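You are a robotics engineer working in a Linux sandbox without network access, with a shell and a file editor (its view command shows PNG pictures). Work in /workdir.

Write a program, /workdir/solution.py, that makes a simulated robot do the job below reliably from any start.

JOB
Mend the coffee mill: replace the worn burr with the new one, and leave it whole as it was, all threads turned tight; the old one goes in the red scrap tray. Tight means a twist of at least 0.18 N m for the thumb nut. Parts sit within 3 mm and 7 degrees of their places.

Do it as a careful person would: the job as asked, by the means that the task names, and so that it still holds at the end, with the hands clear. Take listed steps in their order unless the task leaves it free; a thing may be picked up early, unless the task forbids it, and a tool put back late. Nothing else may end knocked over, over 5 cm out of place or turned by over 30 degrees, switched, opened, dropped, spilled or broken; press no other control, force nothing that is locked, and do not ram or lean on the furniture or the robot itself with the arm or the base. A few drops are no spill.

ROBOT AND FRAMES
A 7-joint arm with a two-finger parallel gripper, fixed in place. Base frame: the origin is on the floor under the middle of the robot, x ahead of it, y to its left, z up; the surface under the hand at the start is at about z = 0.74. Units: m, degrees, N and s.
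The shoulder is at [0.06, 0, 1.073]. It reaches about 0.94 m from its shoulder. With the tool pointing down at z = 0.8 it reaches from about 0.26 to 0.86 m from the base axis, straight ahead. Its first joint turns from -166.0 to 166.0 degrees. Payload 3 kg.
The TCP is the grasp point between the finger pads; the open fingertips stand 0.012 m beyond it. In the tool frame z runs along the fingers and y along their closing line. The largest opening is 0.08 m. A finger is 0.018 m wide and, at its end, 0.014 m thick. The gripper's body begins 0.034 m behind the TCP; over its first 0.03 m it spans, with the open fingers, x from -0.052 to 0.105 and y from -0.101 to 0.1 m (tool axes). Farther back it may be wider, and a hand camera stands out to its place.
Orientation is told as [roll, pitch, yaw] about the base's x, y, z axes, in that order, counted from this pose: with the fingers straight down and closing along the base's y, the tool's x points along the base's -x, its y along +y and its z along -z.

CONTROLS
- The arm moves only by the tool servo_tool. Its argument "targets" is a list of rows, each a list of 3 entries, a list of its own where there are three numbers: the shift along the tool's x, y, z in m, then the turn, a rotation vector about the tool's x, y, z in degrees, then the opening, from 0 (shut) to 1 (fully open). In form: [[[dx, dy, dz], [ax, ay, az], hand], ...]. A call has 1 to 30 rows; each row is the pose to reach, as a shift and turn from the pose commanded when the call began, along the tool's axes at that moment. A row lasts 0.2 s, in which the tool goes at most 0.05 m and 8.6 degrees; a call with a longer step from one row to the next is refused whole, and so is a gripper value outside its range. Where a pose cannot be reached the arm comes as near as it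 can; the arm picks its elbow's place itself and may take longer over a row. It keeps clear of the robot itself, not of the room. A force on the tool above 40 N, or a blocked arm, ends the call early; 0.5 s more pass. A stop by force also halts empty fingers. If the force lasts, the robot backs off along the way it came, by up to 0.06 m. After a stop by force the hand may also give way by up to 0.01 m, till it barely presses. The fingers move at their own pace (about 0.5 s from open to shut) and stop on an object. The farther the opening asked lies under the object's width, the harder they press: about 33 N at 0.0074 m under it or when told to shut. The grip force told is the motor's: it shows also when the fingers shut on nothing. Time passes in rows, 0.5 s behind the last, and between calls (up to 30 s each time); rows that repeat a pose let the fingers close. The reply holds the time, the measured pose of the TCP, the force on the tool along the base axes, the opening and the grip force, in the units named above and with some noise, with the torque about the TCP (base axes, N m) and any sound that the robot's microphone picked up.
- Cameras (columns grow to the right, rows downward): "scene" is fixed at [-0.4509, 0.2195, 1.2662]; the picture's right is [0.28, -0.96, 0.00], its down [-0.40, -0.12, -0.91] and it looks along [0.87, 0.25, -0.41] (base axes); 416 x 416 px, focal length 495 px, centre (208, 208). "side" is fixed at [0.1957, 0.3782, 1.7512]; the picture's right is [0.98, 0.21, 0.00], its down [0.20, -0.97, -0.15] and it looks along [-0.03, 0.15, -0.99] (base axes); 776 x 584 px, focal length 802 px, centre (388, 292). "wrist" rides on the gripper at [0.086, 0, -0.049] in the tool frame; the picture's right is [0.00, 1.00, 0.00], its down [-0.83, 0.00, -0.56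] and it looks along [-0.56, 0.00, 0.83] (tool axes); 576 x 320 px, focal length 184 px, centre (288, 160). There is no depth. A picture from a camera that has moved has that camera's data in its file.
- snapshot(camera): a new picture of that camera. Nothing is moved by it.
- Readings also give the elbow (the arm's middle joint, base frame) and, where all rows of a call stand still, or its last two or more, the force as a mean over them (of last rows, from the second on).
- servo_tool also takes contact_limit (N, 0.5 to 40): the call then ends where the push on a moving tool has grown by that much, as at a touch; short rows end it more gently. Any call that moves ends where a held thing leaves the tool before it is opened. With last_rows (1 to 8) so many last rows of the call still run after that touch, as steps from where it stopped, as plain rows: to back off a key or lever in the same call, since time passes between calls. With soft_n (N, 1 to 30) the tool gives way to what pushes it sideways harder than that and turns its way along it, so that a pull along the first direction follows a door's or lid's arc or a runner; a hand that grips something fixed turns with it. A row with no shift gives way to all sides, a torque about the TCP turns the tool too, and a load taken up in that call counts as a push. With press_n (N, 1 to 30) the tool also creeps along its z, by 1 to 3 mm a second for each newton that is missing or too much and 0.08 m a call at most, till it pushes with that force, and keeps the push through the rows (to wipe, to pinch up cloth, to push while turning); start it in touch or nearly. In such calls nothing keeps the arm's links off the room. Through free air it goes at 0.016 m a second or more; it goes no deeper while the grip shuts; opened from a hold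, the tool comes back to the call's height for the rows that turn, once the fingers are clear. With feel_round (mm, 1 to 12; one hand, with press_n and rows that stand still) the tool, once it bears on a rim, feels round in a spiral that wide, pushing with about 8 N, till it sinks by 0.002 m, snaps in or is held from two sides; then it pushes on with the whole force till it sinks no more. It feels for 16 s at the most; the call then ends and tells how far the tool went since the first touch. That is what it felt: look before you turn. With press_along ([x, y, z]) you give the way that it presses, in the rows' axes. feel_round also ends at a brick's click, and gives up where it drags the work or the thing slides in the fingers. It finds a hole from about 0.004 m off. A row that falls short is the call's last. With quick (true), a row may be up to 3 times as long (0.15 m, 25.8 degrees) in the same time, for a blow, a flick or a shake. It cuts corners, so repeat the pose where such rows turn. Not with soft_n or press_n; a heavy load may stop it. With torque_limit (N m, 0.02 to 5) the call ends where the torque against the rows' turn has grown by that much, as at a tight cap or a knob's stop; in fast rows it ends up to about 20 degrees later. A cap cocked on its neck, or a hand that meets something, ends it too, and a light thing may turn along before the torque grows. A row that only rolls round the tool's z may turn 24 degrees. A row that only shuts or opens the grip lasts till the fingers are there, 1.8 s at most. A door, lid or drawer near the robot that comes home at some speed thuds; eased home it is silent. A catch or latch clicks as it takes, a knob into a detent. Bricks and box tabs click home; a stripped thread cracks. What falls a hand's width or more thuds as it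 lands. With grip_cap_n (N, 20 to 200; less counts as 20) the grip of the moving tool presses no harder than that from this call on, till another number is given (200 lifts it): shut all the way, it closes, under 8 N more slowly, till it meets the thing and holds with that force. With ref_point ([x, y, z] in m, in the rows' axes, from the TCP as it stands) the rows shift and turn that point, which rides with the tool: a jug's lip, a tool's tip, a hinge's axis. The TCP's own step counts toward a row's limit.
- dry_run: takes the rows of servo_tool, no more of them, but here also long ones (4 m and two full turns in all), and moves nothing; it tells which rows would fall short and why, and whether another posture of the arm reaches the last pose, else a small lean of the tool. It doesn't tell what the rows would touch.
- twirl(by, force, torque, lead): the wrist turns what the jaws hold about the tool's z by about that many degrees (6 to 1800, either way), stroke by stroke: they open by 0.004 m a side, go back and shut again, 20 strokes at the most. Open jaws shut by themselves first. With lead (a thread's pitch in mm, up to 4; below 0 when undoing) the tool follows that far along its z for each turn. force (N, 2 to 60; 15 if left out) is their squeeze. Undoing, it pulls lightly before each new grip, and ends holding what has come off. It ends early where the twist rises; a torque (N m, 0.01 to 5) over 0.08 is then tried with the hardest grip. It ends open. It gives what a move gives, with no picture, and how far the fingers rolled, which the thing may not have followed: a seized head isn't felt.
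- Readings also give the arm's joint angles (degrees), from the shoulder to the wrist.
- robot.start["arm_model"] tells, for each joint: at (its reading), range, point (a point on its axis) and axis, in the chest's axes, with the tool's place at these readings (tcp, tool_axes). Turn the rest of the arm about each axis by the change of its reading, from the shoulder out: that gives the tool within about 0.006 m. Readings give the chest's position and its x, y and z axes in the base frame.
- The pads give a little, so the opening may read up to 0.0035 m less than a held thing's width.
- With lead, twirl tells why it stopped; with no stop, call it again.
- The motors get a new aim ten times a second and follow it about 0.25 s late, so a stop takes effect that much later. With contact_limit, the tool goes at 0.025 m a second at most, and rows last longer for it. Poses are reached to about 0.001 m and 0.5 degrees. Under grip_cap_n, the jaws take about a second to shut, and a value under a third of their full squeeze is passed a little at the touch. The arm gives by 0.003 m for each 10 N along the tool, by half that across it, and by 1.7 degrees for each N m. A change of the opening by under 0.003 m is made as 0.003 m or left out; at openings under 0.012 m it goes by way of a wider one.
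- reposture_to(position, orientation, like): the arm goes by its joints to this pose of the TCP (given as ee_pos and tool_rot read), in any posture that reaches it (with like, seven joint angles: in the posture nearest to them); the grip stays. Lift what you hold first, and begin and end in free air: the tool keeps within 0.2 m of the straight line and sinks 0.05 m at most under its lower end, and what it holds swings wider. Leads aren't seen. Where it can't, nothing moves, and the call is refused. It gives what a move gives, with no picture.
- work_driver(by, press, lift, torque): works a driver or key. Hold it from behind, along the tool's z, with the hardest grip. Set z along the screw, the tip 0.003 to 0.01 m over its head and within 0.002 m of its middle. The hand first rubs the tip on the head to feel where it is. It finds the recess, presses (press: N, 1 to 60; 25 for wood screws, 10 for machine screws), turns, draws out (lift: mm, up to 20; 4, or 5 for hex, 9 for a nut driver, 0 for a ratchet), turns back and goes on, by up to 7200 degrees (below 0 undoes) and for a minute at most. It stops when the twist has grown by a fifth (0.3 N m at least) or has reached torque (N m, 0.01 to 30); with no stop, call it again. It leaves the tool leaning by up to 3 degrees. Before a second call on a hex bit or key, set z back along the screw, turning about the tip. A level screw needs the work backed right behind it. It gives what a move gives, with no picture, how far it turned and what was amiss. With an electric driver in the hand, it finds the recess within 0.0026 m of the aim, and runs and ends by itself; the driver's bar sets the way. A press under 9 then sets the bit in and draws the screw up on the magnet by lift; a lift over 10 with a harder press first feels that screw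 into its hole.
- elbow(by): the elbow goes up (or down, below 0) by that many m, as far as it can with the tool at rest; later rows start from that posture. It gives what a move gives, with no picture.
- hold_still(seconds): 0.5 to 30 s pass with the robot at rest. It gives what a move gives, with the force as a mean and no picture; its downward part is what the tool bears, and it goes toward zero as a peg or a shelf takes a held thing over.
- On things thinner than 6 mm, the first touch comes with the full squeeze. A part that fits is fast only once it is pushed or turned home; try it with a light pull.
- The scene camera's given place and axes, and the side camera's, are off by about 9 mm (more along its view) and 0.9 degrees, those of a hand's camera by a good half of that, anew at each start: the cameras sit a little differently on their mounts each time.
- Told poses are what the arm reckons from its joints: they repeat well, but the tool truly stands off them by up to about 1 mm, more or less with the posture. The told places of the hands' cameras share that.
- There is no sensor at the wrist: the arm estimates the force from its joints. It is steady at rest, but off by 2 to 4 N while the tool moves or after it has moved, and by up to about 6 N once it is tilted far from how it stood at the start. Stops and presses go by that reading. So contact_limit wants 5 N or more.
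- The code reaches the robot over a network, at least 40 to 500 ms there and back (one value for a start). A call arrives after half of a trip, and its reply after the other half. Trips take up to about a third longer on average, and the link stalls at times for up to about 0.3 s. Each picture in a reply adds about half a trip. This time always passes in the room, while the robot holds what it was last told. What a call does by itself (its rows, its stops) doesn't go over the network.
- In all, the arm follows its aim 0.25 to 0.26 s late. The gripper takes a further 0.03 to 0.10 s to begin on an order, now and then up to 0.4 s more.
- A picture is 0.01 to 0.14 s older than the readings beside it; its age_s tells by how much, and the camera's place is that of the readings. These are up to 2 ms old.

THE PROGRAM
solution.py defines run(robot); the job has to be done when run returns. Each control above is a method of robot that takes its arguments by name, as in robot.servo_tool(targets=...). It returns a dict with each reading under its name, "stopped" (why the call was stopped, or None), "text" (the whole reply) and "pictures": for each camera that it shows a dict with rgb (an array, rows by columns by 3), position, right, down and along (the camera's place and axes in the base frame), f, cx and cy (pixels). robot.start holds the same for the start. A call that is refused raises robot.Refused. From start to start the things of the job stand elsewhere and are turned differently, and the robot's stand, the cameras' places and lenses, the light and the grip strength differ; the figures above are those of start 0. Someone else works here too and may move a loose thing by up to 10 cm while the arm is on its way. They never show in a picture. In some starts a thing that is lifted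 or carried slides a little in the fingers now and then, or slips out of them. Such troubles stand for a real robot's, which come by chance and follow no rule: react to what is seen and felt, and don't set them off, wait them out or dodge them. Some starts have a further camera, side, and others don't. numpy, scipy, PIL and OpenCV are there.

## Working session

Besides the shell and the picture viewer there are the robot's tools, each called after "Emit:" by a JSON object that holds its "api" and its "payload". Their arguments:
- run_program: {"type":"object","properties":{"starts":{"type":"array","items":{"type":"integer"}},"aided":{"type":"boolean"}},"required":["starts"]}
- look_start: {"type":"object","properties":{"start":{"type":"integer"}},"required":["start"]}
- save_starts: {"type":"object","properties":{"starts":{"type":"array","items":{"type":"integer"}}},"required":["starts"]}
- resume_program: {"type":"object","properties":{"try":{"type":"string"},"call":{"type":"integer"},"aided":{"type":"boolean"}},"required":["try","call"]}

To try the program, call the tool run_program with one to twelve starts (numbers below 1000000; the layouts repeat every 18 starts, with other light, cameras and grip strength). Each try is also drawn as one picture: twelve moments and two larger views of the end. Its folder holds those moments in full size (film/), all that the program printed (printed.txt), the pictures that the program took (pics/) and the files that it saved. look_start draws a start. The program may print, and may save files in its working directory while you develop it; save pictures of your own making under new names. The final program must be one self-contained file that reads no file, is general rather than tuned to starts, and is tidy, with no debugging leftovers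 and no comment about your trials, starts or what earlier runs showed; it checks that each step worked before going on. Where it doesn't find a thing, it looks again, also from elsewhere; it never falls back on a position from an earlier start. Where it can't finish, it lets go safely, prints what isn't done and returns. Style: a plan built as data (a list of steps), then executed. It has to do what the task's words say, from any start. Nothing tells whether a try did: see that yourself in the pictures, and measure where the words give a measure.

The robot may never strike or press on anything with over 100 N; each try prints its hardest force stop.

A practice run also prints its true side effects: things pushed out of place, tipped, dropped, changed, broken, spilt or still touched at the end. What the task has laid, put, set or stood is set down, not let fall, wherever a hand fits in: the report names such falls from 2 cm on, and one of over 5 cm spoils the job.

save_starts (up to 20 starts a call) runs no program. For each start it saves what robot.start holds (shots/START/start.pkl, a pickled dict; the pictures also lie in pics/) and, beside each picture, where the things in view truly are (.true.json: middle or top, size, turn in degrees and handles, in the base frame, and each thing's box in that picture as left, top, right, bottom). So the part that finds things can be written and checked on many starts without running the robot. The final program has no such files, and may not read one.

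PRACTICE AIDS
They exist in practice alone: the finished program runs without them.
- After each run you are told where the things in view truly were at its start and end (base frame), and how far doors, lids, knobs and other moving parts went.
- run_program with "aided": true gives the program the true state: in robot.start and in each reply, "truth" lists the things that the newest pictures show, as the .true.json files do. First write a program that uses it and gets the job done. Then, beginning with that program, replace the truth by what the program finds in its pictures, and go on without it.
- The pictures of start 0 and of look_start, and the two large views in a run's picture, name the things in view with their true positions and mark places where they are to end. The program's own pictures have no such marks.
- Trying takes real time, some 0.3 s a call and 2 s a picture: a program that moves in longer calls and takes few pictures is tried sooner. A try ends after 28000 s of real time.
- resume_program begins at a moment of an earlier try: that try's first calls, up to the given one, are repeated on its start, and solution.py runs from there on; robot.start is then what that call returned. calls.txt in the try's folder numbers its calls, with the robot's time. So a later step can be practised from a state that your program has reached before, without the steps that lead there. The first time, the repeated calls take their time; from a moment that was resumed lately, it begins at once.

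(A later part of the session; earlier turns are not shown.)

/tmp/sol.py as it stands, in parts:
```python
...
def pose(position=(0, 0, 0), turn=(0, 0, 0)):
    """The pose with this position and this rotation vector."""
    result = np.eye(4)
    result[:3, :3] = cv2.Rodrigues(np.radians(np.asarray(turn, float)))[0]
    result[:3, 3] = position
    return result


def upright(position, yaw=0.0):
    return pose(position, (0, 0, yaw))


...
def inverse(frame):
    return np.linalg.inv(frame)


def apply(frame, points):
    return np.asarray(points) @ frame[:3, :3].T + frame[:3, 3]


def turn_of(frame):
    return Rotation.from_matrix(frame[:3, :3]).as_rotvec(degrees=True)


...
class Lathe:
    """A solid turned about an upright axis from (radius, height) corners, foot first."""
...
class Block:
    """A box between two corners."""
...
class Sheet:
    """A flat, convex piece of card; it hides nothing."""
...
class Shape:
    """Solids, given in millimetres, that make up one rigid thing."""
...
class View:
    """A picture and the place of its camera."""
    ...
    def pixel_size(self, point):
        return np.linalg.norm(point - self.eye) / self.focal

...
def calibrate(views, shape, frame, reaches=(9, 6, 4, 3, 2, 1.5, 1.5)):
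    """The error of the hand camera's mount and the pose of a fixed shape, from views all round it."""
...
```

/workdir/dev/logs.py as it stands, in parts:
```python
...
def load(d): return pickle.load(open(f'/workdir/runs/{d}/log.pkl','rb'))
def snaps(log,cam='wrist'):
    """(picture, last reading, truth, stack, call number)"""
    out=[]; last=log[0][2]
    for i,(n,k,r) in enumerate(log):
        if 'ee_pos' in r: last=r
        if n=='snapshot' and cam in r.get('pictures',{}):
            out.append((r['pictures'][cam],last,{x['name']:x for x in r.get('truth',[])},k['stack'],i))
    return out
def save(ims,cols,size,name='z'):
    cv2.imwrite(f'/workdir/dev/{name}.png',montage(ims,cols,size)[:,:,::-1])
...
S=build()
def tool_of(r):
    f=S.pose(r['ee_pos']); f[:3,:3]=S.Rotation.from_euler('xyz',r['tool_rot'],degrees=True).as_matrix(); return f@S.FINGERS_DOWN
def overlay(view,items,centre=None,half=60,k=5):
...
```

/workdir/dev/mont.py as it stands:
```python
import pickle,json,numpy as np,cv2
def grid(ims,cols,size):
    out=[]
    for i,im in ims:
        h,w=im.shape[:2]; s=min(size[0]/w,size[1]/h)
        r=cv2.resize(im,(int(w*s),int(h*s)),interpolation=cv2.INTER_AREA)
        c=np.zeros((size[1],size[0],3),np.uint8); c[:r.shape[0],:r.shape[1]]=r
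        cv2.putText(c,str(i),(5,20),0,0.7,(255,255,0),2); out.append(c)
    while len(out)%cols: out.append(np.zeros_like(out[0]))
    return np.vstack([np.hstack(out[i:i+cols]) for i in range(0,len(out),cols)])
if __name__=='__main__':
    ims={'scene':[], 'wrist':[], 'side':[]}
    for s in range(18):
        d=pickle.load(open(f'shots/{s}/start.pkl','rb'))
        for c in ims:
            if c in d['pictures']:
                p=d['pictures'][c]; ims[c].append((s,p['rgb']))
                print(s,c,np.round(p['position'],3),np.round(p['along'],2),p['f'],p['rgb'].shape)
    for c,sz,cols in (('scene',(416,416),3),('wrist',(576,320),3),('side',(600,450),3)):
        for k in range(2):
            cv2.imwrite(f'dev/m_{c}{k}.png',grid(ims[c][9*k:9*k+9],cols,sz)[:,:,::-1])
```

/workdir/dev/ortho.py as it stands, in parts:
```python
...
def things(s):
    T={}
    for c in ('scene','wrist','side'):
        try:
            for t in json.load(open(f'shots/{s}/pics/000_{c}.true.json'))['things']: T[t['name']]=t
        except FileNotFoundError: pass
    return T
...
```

View /workdir/dev/z.png

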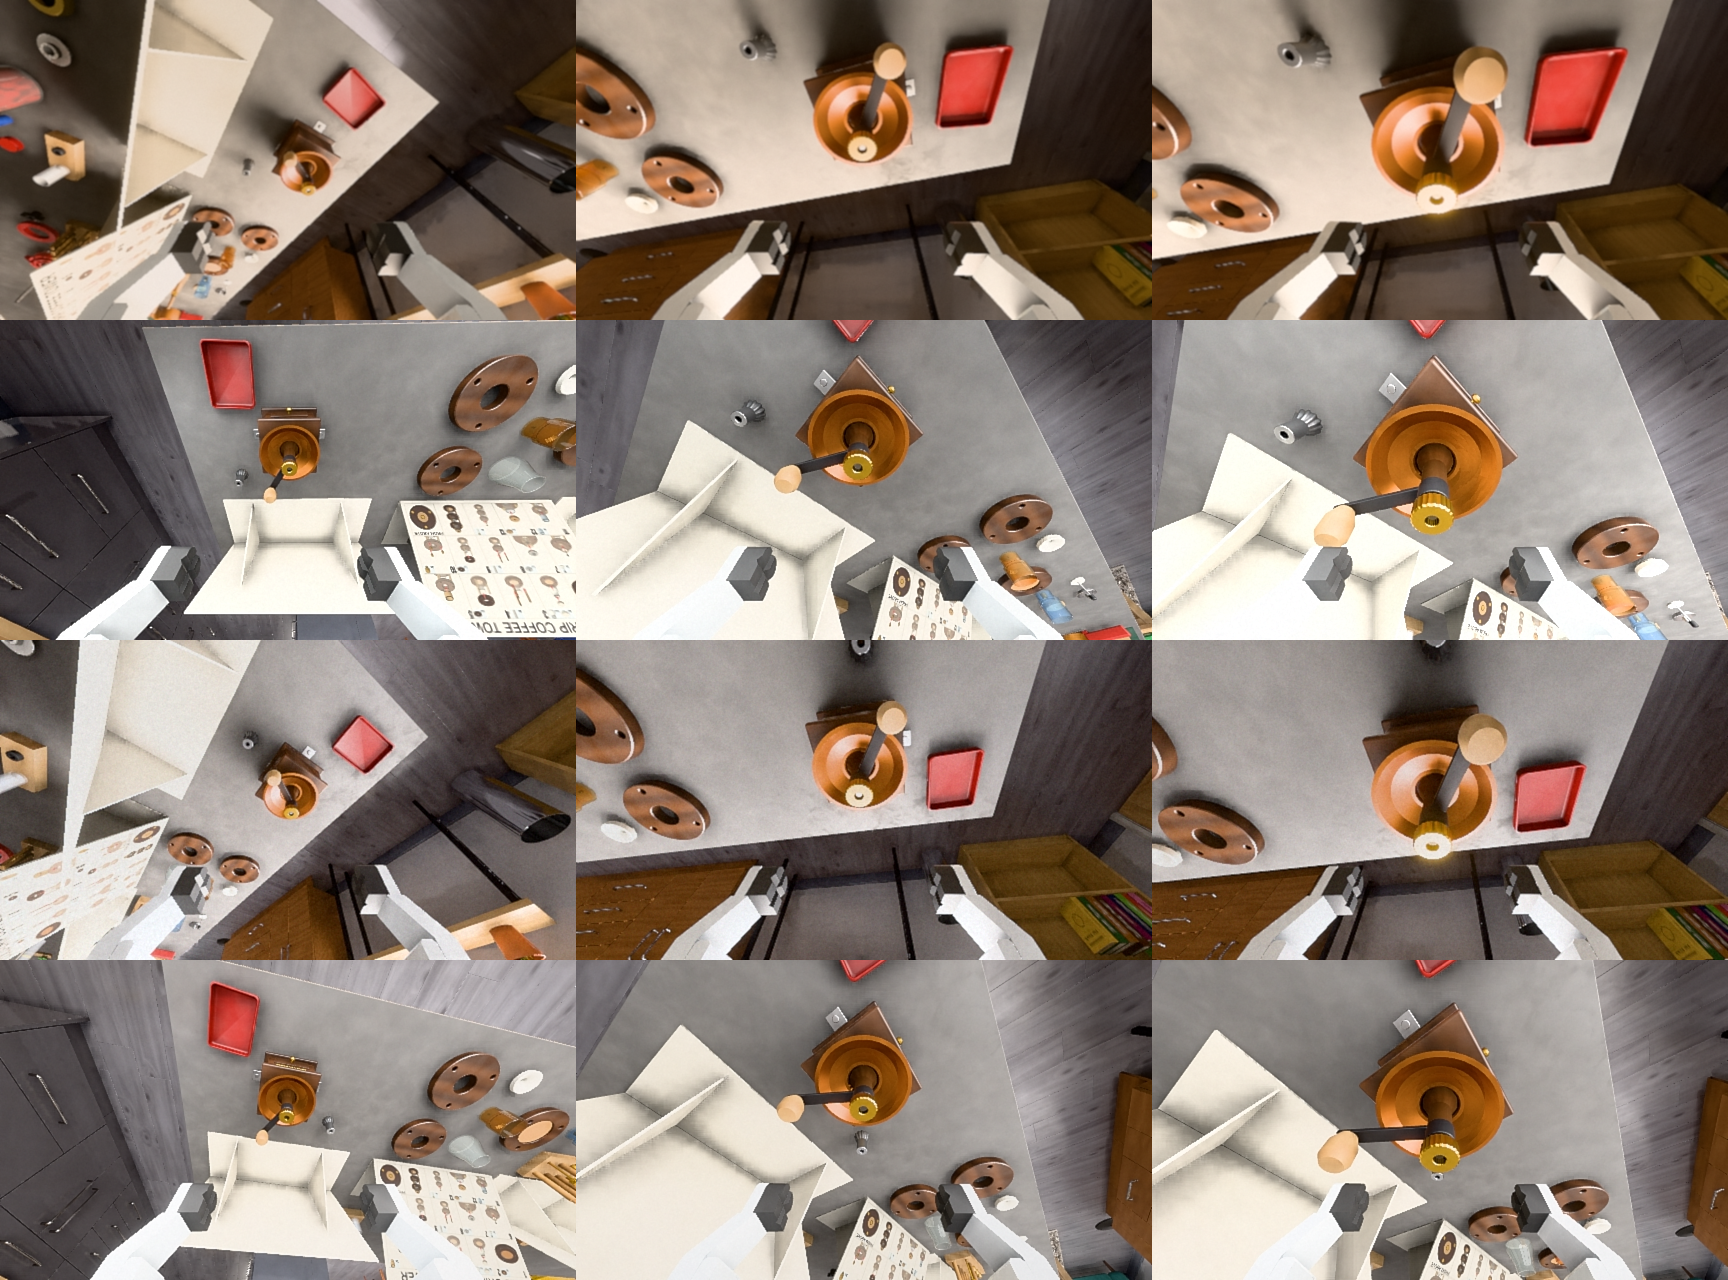

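```bash
cd /workdir; cat > dev/v2.py <<'E'
import pickle,numpy as np
for r in ('002','004','005','006','007'):
    L=pickle.load(open(f'runs/{r}_start7/shots.pkl','rb'))
    print(r,[(i,p.get('tag'),round(p['ee_pos'][2],3),round(p['tool_rot'][2])) for i,p in enumerate(L)])
print(L[0].keys(), L[0]['truth'])
E
python3 dev/v2.py; cat runs/007_start7/printed.txt | tail -30
```

```text
002 [(0, 'above', 1.05, 60), (1, 'a', 0.951, 60), (2, 'b', 0.95, -30), (3, 'c', 0.95, 150), (4, 'd', 0.921, 150), (5, 'e', 0.898, 150), (6, 'f', 0.901, -50), (7, 'f', 0.901, -50)]
004 [(0, 'nut up', 0.95, -30), (1, 'nut dn', 0.756, -30), (2, 'nut laid', 0.8, -30), (3, 'spindle', 0.93, -30), (4, 'hub', 0.881, -30), (5, 'hub held', 0.881, -30), (6, 'crank up', 0.93, -30), (7, 'crank dn', 0.753, -30), (8, 'crank laid', 0.8, -30), (9, 'spindle', 0.919, -30), (10, 'burr', 0.862, -30), (11, 'burr held', 0.862, -30), (12, 'burr up', 0.96, -30), (13, 'burr dn', 0.81, -31), (14, 'burr laid', 0.948, -29), (15, 'bare', 0.92, -30), (16, 'bare', 0.881, -30), (17, 'bare top', 0.91, -30)]
005 [(0, 'new', 0.839, -122), (1, 'new', 0.78, -121), (2, 'held', 0.78, -122), (3, 'above', 0.961, -121), (4, 'above', 0.94, -121), (5, 'touch', 0.932, -121), (6, 'felt', 0.862, -122), (7, 'in', 0.862, -122)]
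006 [(0, 'crank', 0.8, 150), (1, 'held', 0.755, 150), (2, 'above', 0.914, 150), (3, 'touch', 0.881, 150), (4, 'on', 0.95, 150), (5, 'nut', 0.8, 180), (6, 'held', 0.795, -180), (7, 'above', 0.915, 180), (8, 'touch', 0.906, 180), (9, 'tw', 0.907, -180)]
007 [(0, 'nut', 0.799, 0), (1, 'held', 0.755, 0), (2, 'above', 0.915, 120), (3, 'touch', 0.906, 120), (4, 'tw', 0.904, 120), (5, 'tw', 0.902, 119), (6, 'tw', 0.897, 119), (7, 'tw', 0.897, 128), (8, 'tw', 0.898, -118)]
dict_keys(['position', 'right', 'down', 'along', 'f', 'cx', 'cy', 'age_s', 'rgb', 'tag', 'ee_pos', 'tool_rot', 'truth', 'w']) [{'name': 'new burr', 'centre': [0.12, 0.58, 0.844], 'size': [0.033, 0.033, 0.045], 'yaw': 84.0, 'tilt': 0, 'foot_top_z': [0.822, 0.867]}, {'name': 'mill crank', 'centre': [0.151, 0.562, 0.881], 'size': [0.092, 0.022, 0.031], 'yaw': -30.0, 'tilt': 4, 'foot_top_z': [0.861, 0.9]}, {'name': 'thumb nut', 'centre': [-0.02, 0.62, 0.747], 'size': [0.026, 0.026, 0.015], 'yaw': 75.0, 'tilt': 0, 'foot_top_z': [0.74, 0.755]}, {'name': 'worn burr', 'centre': [0.063, 0.442, 0.766], 'size': [0.033, 0.033, 0.045], 'yaw': -90.0, 'tilt': 0, 'foot_top_z': [0.744, 0.789]}, {'name': 'scrap', 'top': [0.063, 0.442, 0.744], 'size': [0.104, 0.079], 'yaw': -36.0}, {'name': 'red scrap tray', 'centre': [0.063, 0.442, 0.75], 'size': [0.11, 0.085, 0.02], 'yaw': -36.0, 'tilt': 0, 'foot_top_z': [0.74, 0.76]}, {'name': 'tower ring', 'centre': [0.045, 0.975, 0.75], 'size': [0.136, 0.136, 0.02], 'yaw': -90.0, 'tilt': 0, 'foot_top_z': [0.74, 0.76]}, {'name': 'tower ring', 'centre': [0.22, 0.975, 0.75], 'size': [0.136, 0.136, 0.02], 'yaw': -90.0, 'tilt': 0, 'foot_top_z': [0.74, 0.76]}, {'name': 'fermenting jar leaflet', 'centre': [0.406, 0.6, 0.873], 'size': [0.42, 0.193, 0.265], 'yaw': 90.0, 'tilt': 0, 'foot_top_z': [0.74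, 1.005]}]
# servo_tool 309.6 [-0.0195, 0.6203, 0.7553] [0.1, 0.0, 0.1] F [0.2, -1.5, 2.0] T [0.12, 0.0, 0.18] w 0.0404 0.0 None
# servo_tool 311.5 [-0.0195, 0.6203, 0.7552] [0.1, 0.0, -0.4] F [0.0, -0.1, 2.2] T [0.02, 0.0, 0.11] w 0.0244 40.2 None
   T thumb nut [-0.02, 0.62, 0.748] 75.0 0 [0.74, 0.755]
# servo_tool 313.4 [-0.0199, 0.6199, 0.9303] [0.0, 0.3, 0.0] F [0.1, -0.5, -0.4] T [0.02, 0.04, 0.12] w 0.0244 39.8 None
# servo_tool 317.3 [0.1204, 0.5803, 0.9301] [-0.1, 0.1, 119.9] F [-0.6, -0.8, -1.4] T [0.04, 0.0, -0.03] w 0.0244 40.7 None
# servo_tool 318.3 [0.1197, 0.5795, 0.9149] [-0.1, 0.1, 120.4] F [0.1, -1.5, 0.2] T [0.15, -0.11, 0.04] w 0.0244 40.2 None
   T thumb nut [0.12, 0.579, 0.907] -165.0 0 [0.899, 0.915]
## servo_tool {'contact_limit': 6} pics [] 
 clock: 320.2 | ee_pos: [0.1198, 0.5808, 0.9059] | tool_rot: [-0.1, 0.0, 120.4] | ft_force: [-0.4, -1.2, 0.7] | ft_torque: [0.03, 0.1, 0.14] | grip_width: 0.0244 | gripper_force: 40.2 | joint angles: [80.0, 18.7, 4.2, 119.8, -2.1, 41.4, -34.8] | stopped in row 6: the force on the tool changed by as much as was asked; the commanded pose now lies on the row's line, as far along as the tool got
   T thumb nut [0.12, 0.58, 0.898] -165.0 0 [0.89, 0.905]
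## twirl {'by': 720, 'force': 20, 'lead': 1.25, 'torque': 0.25} pics [] 
 clock: 369.0 | ee_pos: [0.1198, 0.5802, 0.9038] | tool_rot: [-0.2, -0.1, 119.7] | ft_force: [0.0, -1.2, 0.3] | mean force: [0.03, -1.17, 0.34] | ft_torque: [0.15, 0.05, 0.1] | grip_width: 0.0387 | gripper_force: 0.1 | joint angles: [55.8, 21.5, 29.0, 119.7, -15.4, 42.2, -25.2] | fingers rolled: 720.0 | strokes: 6
   T thumb nut [0.12, 0.58, 0.895] -165.0 0 [0.888, 0.903]
   T mill crank [0.151, 0.562, 0.881] -30.0 4 [0.861, 0.9]
## twirl {'by': 720, 'force': 20, 'lead': 1.25, 'torque': 0.25} pics [] 
 clock: 418.4 | ee_pos: [0.1199, 0.5802, 0.9017] | tool_rot: [-0.8, -0.1, 119.4] | ft_force: [0.8, -1.8, -0.9] | mean force: [0.85, -1.82, -0.94] | ft_torque: [0.04, 0.06, 0.03] | grip_width: 0.0387 | gripper_force: 0.1 | joint angles: [49.4, 23.2, 35.7, 119.7, -20.9, 42.4, -21.0] | fingers rolled: 720.0 | strokes: 6
   T thumb nut [0.12, 0.58, 0.893] -165.0 0 [0.885, 0.9]
   T mill crank [0.151, 0.562, 0.881] -30.0 4 [0.861, 0.9]
## twirl {'by': 720, 'force': 20, 'lead': 1.25, 'torque': 0.25} pics [] 
 clock: 467.6 | ee_pos: [0.12, 0.5801, 0.8975] | tool_rot: [-1.3, 0.1, 118.9] | ft_force: [-0.4, -0.5, 0.3] | mean force: [-0.42, -0.53, 0.29] | ft_torque: [0.04, -0.01, 0.04] | grip_width: 0.0387 | gripper_force: 0.1 | joint angles: [48.4, 24.0, 36.7, 119.7, -22.9, 42.3, -19.0] | fingers rolled: 720.0 | strokes: 6
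   T thumb nut [0.12, 0.58, 0.89] -166.0 0 [0.883, 0.898]
   T mill crank [0.15, 0.563, 0.882] -30.0 0 [0.867, 0.898]
## twirl {'by': 720, 'force': 20, 'lead': 1.25, 'torque': 0.25} pics [] 
 clock: 534.0 | ee_pos: [0.12, 0.5805, 0.8973] | tool_rot: [-0.6, -0.1, 128.3] | ft_force: [0.0, -0.4, 0.4] | mean force: [-0.15, -0.15, 0.38] | ft_torque: [0.1, -0.01, -0.01] | grip_width: 0.0387 | gripper_force: 0.0 | joint angles: [46.1, 24.9, 39.1, 119.5, -23.5, 42.6, -28.2] | fingers rolled: 309.0 | strokes: 9
   T thumb nut [0.12, 0.58, 0.89] 174.0 0 [0.883, 0.898]
   T mill crank [0.15, 0.562, 0.882] -31.0 0 [0.867, 0.898]
## twirl {'by': 720, 'force': 20, 'lead': 1.25, 'torque': 0.25} pics [] 
 clock: 587.7 | ee_pos: [0.1197, 0.5793, 0.8978] | tool_rot: [0.0, 0.1, -117.8] | ft_force: [1.6, -0.8, 1.6] | mean force: [1.58, -0.89, 1.6] | ft_torque: [0.19, -0.01, 0.08] | grip_width: 0.039 | gripper_force: 0.0 | joint angles: [28.6, 35.3, 58.5, 117.9, -40.5, 49.5, -131.6] | fingers rolled: 486.0 | strokes: 7 | stopped: the twist at the wrist rose to the torque asked for
   T thumb nut [0.12, 0.58, 0.89] 171.0 0 [0.883, 0.898]
   T mill crank [0.149, 0.562, 0.882] -32.0 0 [0.867, 0.898]
```

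```bash
cd /workdir; cat > src/c_things.py <<'E'


# ------------------------------------------------------------------------------ things

@dataclass(eq=False)
class Thing:
    name: str
    shape: Shape


@dataclass(eq=False)
class Part(Thing):
    """A part of the mill, with its origin at the middle of its foot."""
    seat: float       # height of its foot in the whole mill, above the table
    grip: float       # height above its foot at which it is held
    width: float      # what the fingers read there


SPINDLE_TOP = 0.155
THREAD_PITCH = 0.00125

MILL = Thing("mill", Shape(
    Block((-58, -58, 0), (58, 58, 7)), Block((-52, -52, 7), (52, 52, 74)), Block((-56, -56, 74), (56, 56, 79)),
    Lathe([(24, 79), (24, 86), (54, 107)], rings=[(54, 107), (50, 107.5)]), spacing=0.004))
TRAY = Thing("scrap tray", Shape(
    Block((-55, -42.5, 0), (55, 42.5, 20)), spacing=0.004))
NUT = Part("thumb nut", Shape(
    Lathe([(11.5, 0), (11.5, 2), (13, 3), (13, 13), (11.75, 15)], bore=4.1, rings=[(13, 3), (11.75, 15)])),
    seat=0.143, grip=0.0145, width=0.0245)
CRANK = Part("crank", Shape(
    Lathe([(11, 0), (11, 16)], bore=4.4), Block((9, -6, 0), (76, 6, 4)),
    Lathe([(8, 4), (11, 16), (11, 22), (8, 31)], rings=[(8, 31)], at=(70, 0, 0))),
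    seat=0.127, grip=0.0145, width=0.0215)
BURR = Shape(Lathe([(16.5, 0), (11, 20), (10, 20.5), (10, 45)], bore=4.4, rings=[(16.5, 0), (10, 45)]))
WORN_BURR = Part("worn burr", BURR, seat=0.082, grip=0.043, width=0.0196)
NEW_BURR = Part("new burr", BURR, seat=0.082, grip=0.043, width=0.0196)
E
cat > dev/t3.py <<'E'
from logs import *
def ld(r): 
    L=pickle.load(open(f'runs/{r}_start7/shots.pkl','rb'))
    return [(p,S.View(p,tool=tool_of(p),opening=p['w'] or .08),{x['name']:x for x in p['truth']}) for p in L]
A=ld('002'); T=A[0][2]
fr=S.upright((*T['thumb nut']['centre'][:2],.74),T['worn burr']['yaw']+90)
L=S.Lathe
whole=S.MILL.shape+S.Shape(L([(11.5,143),(11.5,145),(13,146),(13,156),(11.75,158)],bore=4.1,rings=[(11.75,158)]))
mount,f2=S.calibrate([a[1] for a in A[1:7]],whole,fr,reaches=(12,9,6,4,3,2,1.5,1.5))
print(np.round(mount[:3,3]*1e3,2),np.round(S.turn_of(mount),2),np.round((f2-fr)[:3,3]*1e3,2),S.turn_of(f2@S.inverse(fr)))
pickle.dump((mount,f2),open('dev/cal7.pkl','wb'))
B=ld('004');C=ld('005');D=ld('006')
ims=[]
def tp(t,part):
    f=S.upright((*t['centre'][:2],t['foot_top_z'][0]),t['yaw'])
    if part is S.CRANK: f=S.upright((*t['centre'][:2],t['foot_top_z'][0]),t['yaw'])@S.pose((-.035,0,0))
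    return f
for (p,v,T),part,name in ((B[8],S.CRANK,'mill crank'),(D[0],S.CRANK,'mill crank'),(B[6],S.CRANK,'mill crank'),(C[0],S.NEW_BURR,'new burr'),(C[1],S.NEW_BURR,'new burr'),(B[12],S.WORN_BURR,'worn burr'),(B[2],S.NUT,'thumb nut'),(B[0],S.NUT,'thumb nut'),(B[15],S.MILL,None)):
    v.frame=v.told@mount
    f=tp(T[name],part) if name else f2
    c=S.apply(f,np.mean(part.shape.box,0)); h=int(np.ptp(part.shape.box,axis=0).max()/v.pixel_size(c)*.7)
    ims.append((name,overlay(v,[(part.shape,f)],c,h,int(600/(2*h))+1)))
save(ims,3,(560,560))
E
python3 dev/t3.py
```

```text
[-4.83  0.24 -0.2 ] [0.21 0.14 0.24] [ 0.54 -0.18  0.  ] [ 0.          0.         -0.14080344]
```

View /workdir/dev/z.png

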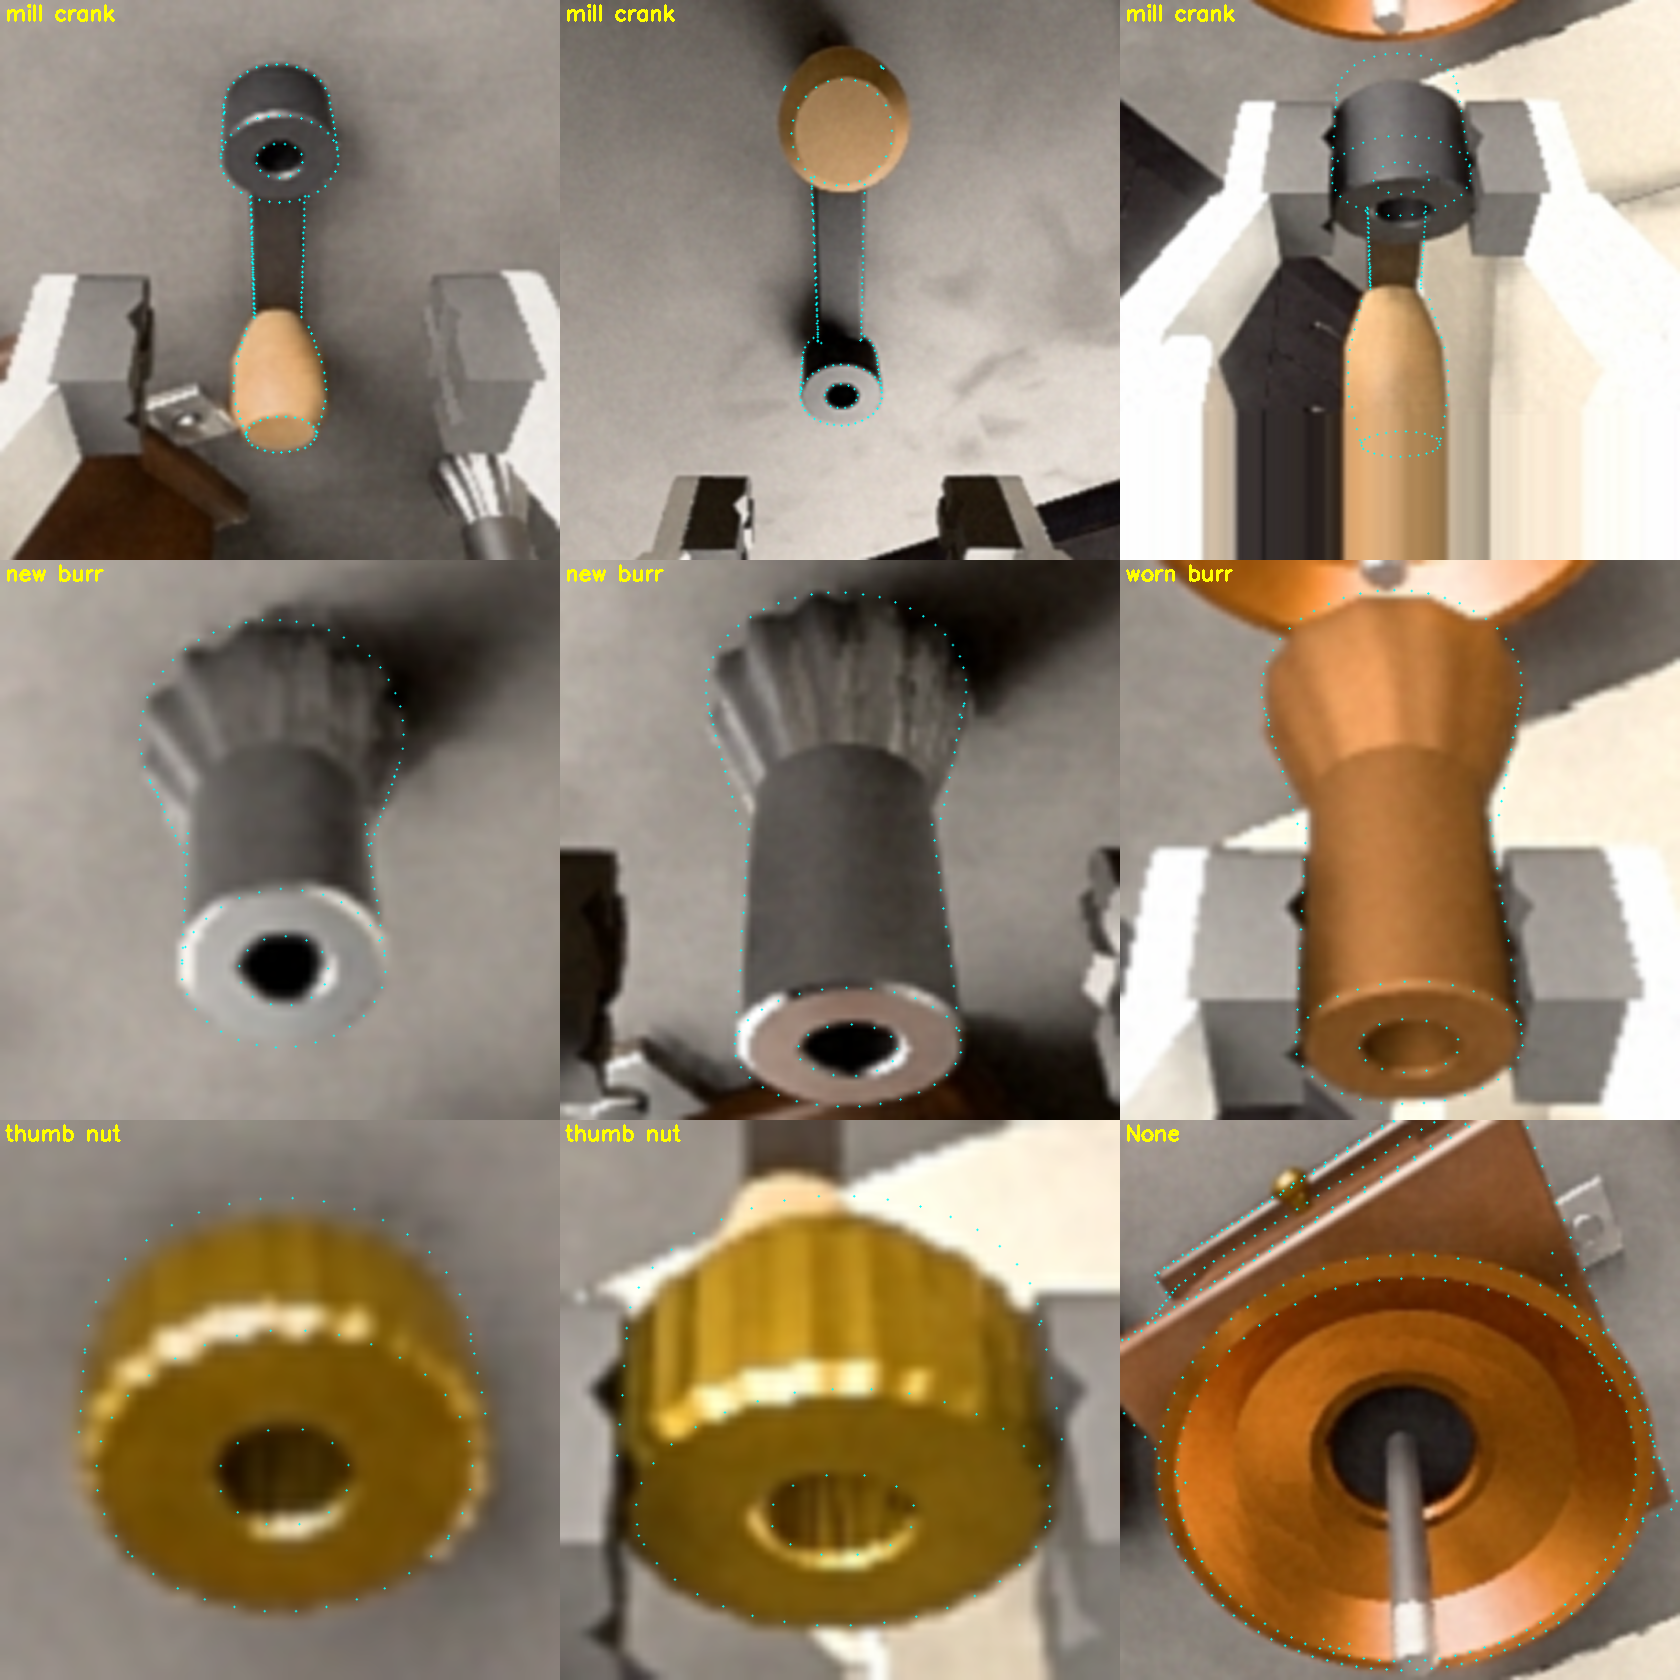

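```bash
cd /workdir; cat > dev/t4.py <<'E'
from logs import *
L,B,Sh=S.Lathe,S.Block,S.Sheet
whole=S.MILL.shape+S.Shape(L([(8,143),(8,147),(12.7,147.1),(12.7,157),(11.75,158)],bore=4.1,rings=[(12.7,147.1),(11.75,158)]))
ST=S.Shape(Sh((-96,-210,1),(96,-210,1),(96,210,1),(-96,210,1)),Sh((96,-210,1),(96,210,1),(-56,210,265),(-56,-210,265)),
  *[Sh((-90,y,1),(96,y,1),(-10,y,184)) for y in (-130,130)],spacing=.01)
ims=[]
for s in (3,10):
    sn=snaps(load(f'009_start{s}')); T={}
    for x in sn: T.update(x[2])
    V=[S.View(p,tool=tool_of(r)) for p,r,*_ in sn]
    fr=S.upright((*T['thumb nut']['centre'][:2],.74),T['worn burr']['yaw']+90)
    mount,f2=S.calibrate(V[1:],whole,fr,reaches=(12,9,6,4,3,2,1.5,1.5)); V[0].frame=V[0].told@mount
    print(np.round(mount[:3,3]*1e3,2),np.round(S.turn_of(mount),2),np.round((f2-fr)[:3,3]*1e3,2),S.turn_of(f2@S.inverse(fr)))
    lf=T['fermenting jar leaflet']; lf=S.upright((*lf['centre'][:2],.74),lf['yaw']-90)
    t=T['scrap']; tf=S.upright((*t['top'][:2],.74),t['yaw'])
    ims+=[(s,overlay(V[i],[(ST,lf),(S.TRAY.shape,tf),(whole,f2)],k=2)) for i in (0,1,3)]
save(ims,2,(1000,556))
E
python3 dev/t4.py
```

```text
[4.63 0.46 7.89] [ 0.42 -0.04  0.04] [ 0.41 -0.44  0.  ] [ 0.          0.         -0.12194013]
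[ 4.09 -2.84 -2.92] [ 0.66 -0.07 -0.07] [-0.72  0.45  0.  ] [0.         0.         0.47391508]
```

View /workdir/dev/z.png

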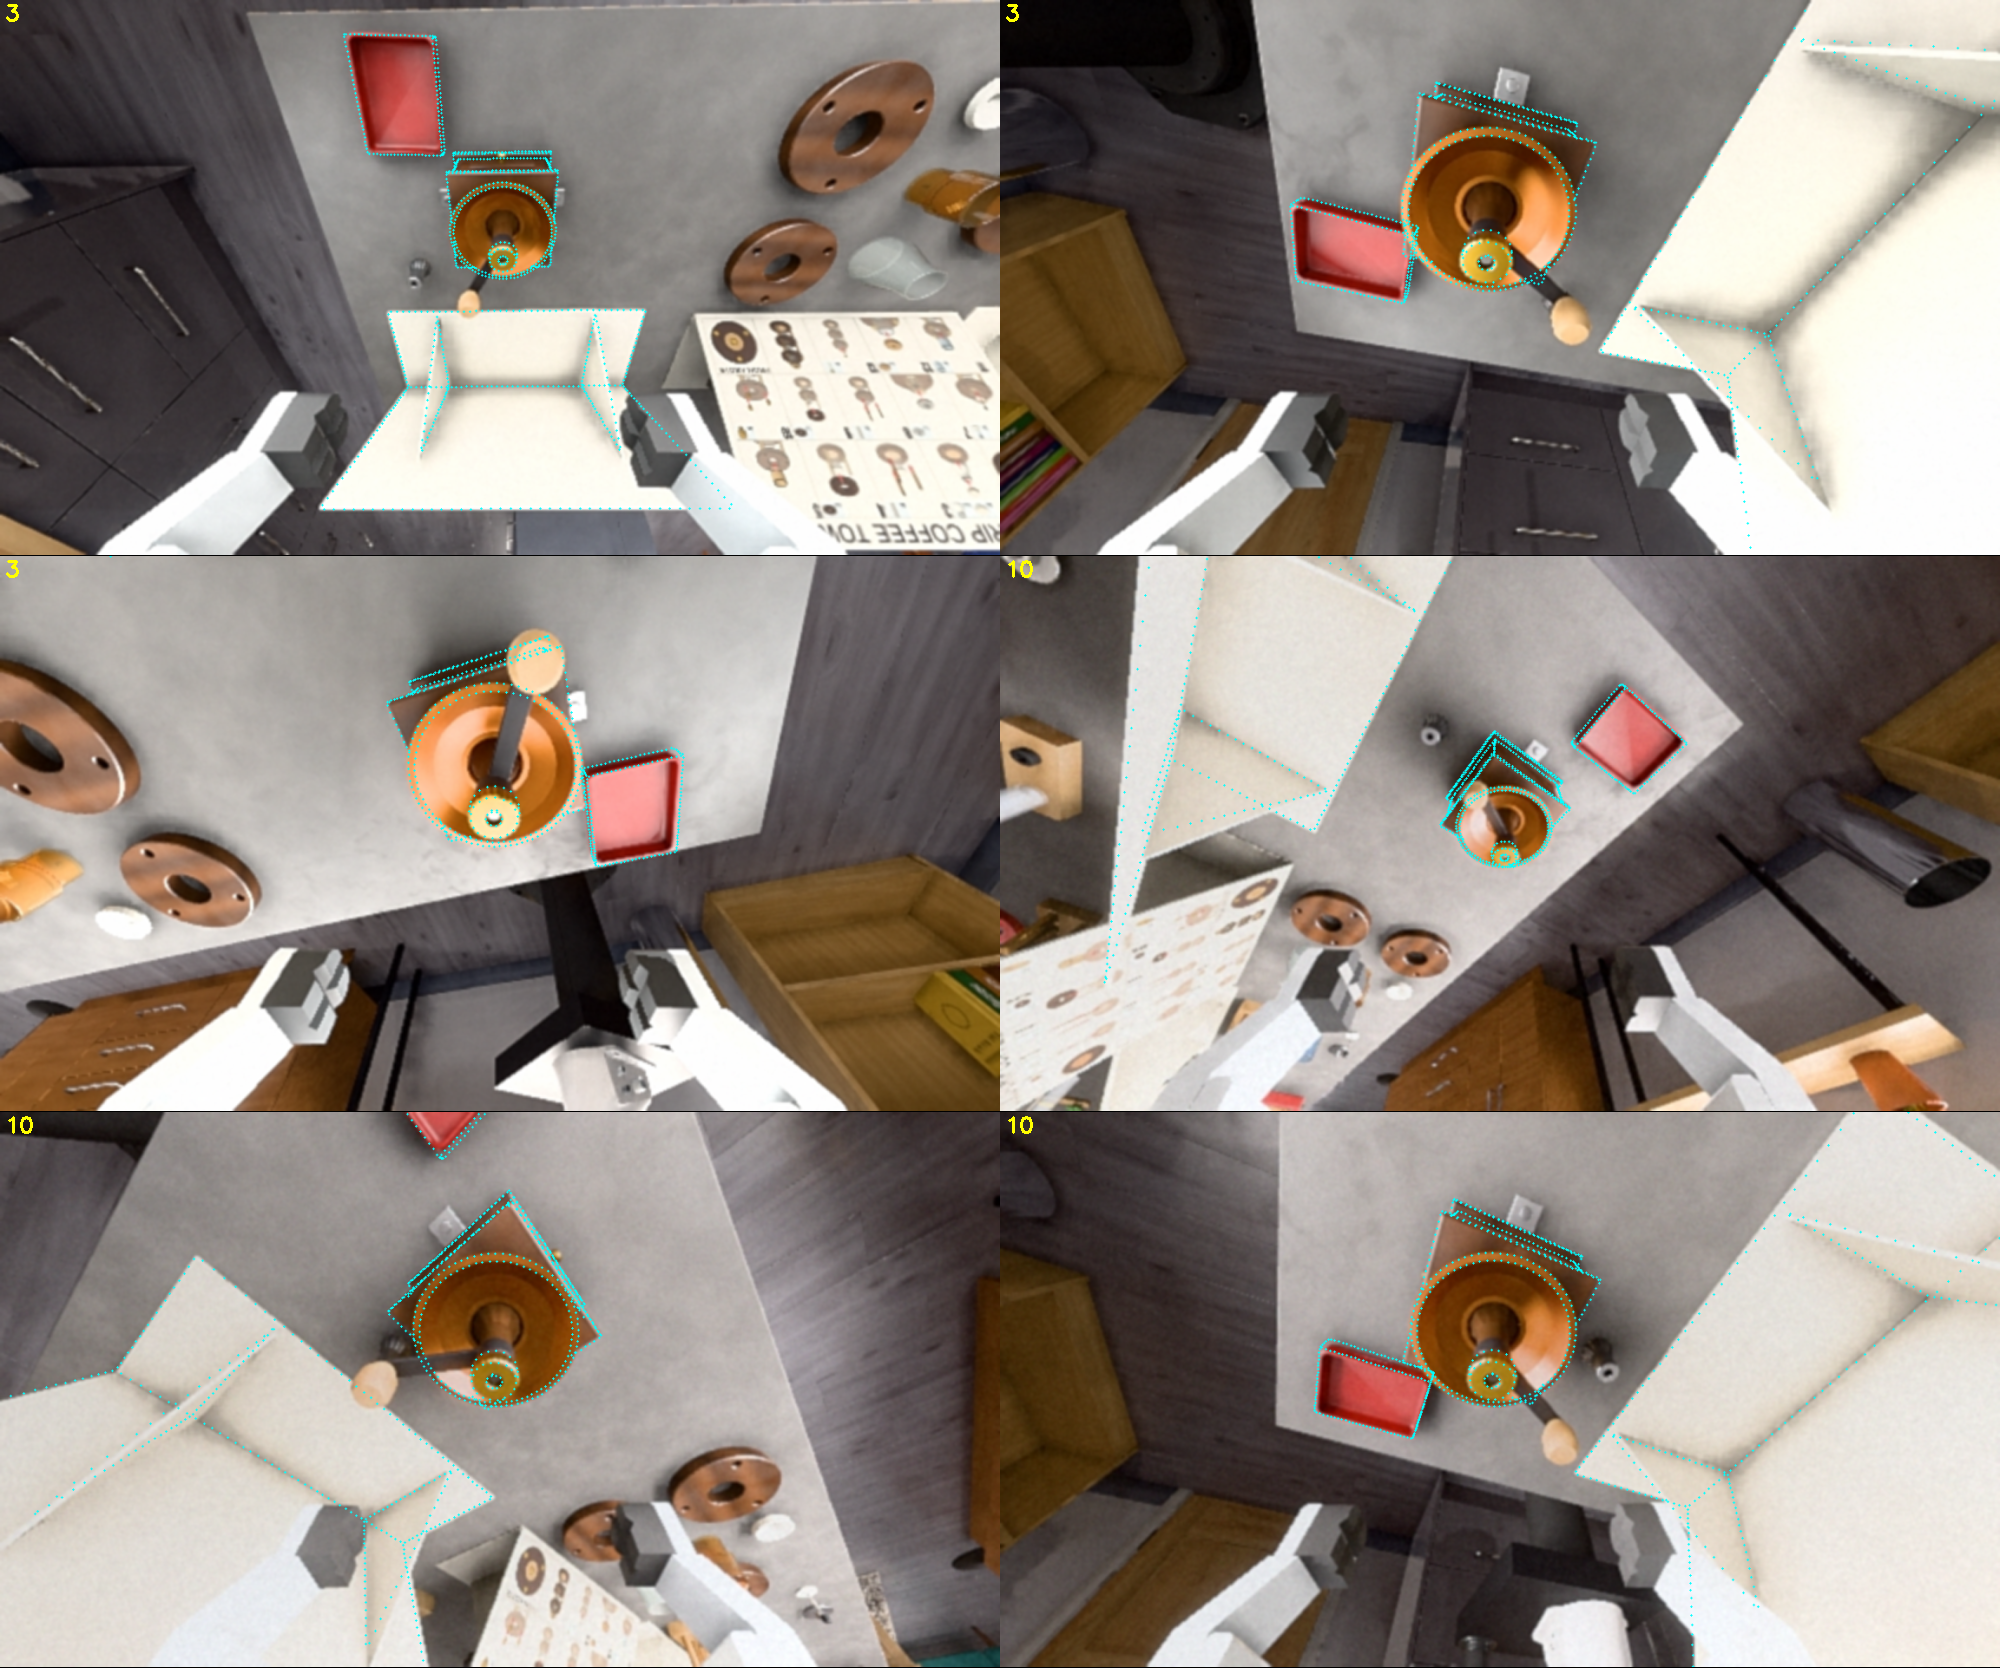

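```bash
cd /workdir; cat > src/c_things.py <<'E'


# ------------------------------------------------------------------------------ things

@dataclass(eq=False)
class Thing:
    """A rigid thing, with its origin at the middle of its foot."""
    name: str
    shape: Shape
    symmetry: int     # the turn about its upright axis after which it looks the same; 0 if round


@dataclass(eq=False)
class Part(Thing):
    seat: float       # height of its foot above the table in the whole mill
    grip: float       # height above its foot at which it is held
    width: float      # what the fingers read there


SPINDLE_TOP = 0.155
THREAD_PITCH = 0.00125
NUT_CORNERS = [(8, 0), (8, 4), (12.7, 4.1), (12.7, 14), (11.75, 15)]
NUT_RINGS = [(12.7, 4.1), (11.75, 15)]

MILL = Thing("mill", Shape(
    Block((-58, -58, 0), (58, 58, 7)), Block((-52, -52, 7), (52, 52, 74)), Block((-56, -56, 74), (56, 56, 79)),
    Lathe([(24, 79), (24, 86), (54, 107)], rings=[(54, 107), (50, 107.5)]),
    Lathe([(4, 107), (4, 155)], rings=[]), spacing=0.004), 90)
WHOLE_MILL = Thing("mill", MILL.shape + Shape(
    Lathe([(10.5, 107), (10.5, 143)], rings=[]), Lathe(NUT_CORNERS, 4.1, NUT_RINGS, at=(0, 0, 143))), 90)
TRAY = Thing("scrap tray", Shape(Block((-55, -42.5, 0), (55, 42.5, 20)), spacing=0.004), 180)
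LEAFLET = Thing("leaflet stand", Shape(
    Sheet((-96, -210, 1), (96, -210, 1), (96, 210, 1), (-96, 210, 1)),
    Sheet((96, -210, 1), (96, 210, 1), (-56, 210, 265), (-56, -210, 265)),
    *(Sheet((-90, y, 1), (96, y, 1), (-10, y, 184)) for y in (-130, 130)), spacing=0.012), 360)

NUT = Part("thumb nut", Shape(Lathe(NUT_CORNERS, 4.1, NUT_RINGS)), 0, seat=0.143, grip=0.0145, width=0.0245)
CRANK = Part("crank", Shape(
    Lathe([(11, 0), (11, 16)], 4.4), Block((9, -6, 0), (76, 6, 4)),
    Lathe([(8, 4), (11, 16), (11, 22), (8, 31)], rings=[(8, 31)], at=(70, 0, 0))),
    360, seat=0.127, grip=0.0145, width=0.0215)
BURR = Shape(Lathe([(16.2, 0), (10.5, 20), (10, 20.5), (10, 45)], 4.4, [(16.2, 0), (10, 20.5), (10, 45)]))
WORN_BURR = Part("worn burr", BURR, 0, seat=0.082, grip=0.043, width=0.0196)
NEW_BURR = Part("new burr", BURR, 0, seat=0.082, grip=0.043, width=0.0196)
E
cat > dev/t5.py <<'E'
from logs import *
import json,time
from ortho import things
ims=[]
for s in range(18):
    d=pickle.load(open(f'shots/{s}/start.pkl','rb')); T=things(s); c=np.array([*T['worn burr']['centre'][:2],.74])
    v=S.View(d['pictures']['scene'])
    fr=S.upright(c,T['worn burr']['yaw']+90)
    ims.append((s,overlay(v,[(S.WHOLE_MILL.shape,fr)],c+(0,0,.08),70,3)))
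save(ims,6,(320,320))
E
python3 dev/t5.py
```

```text
(no output)
```

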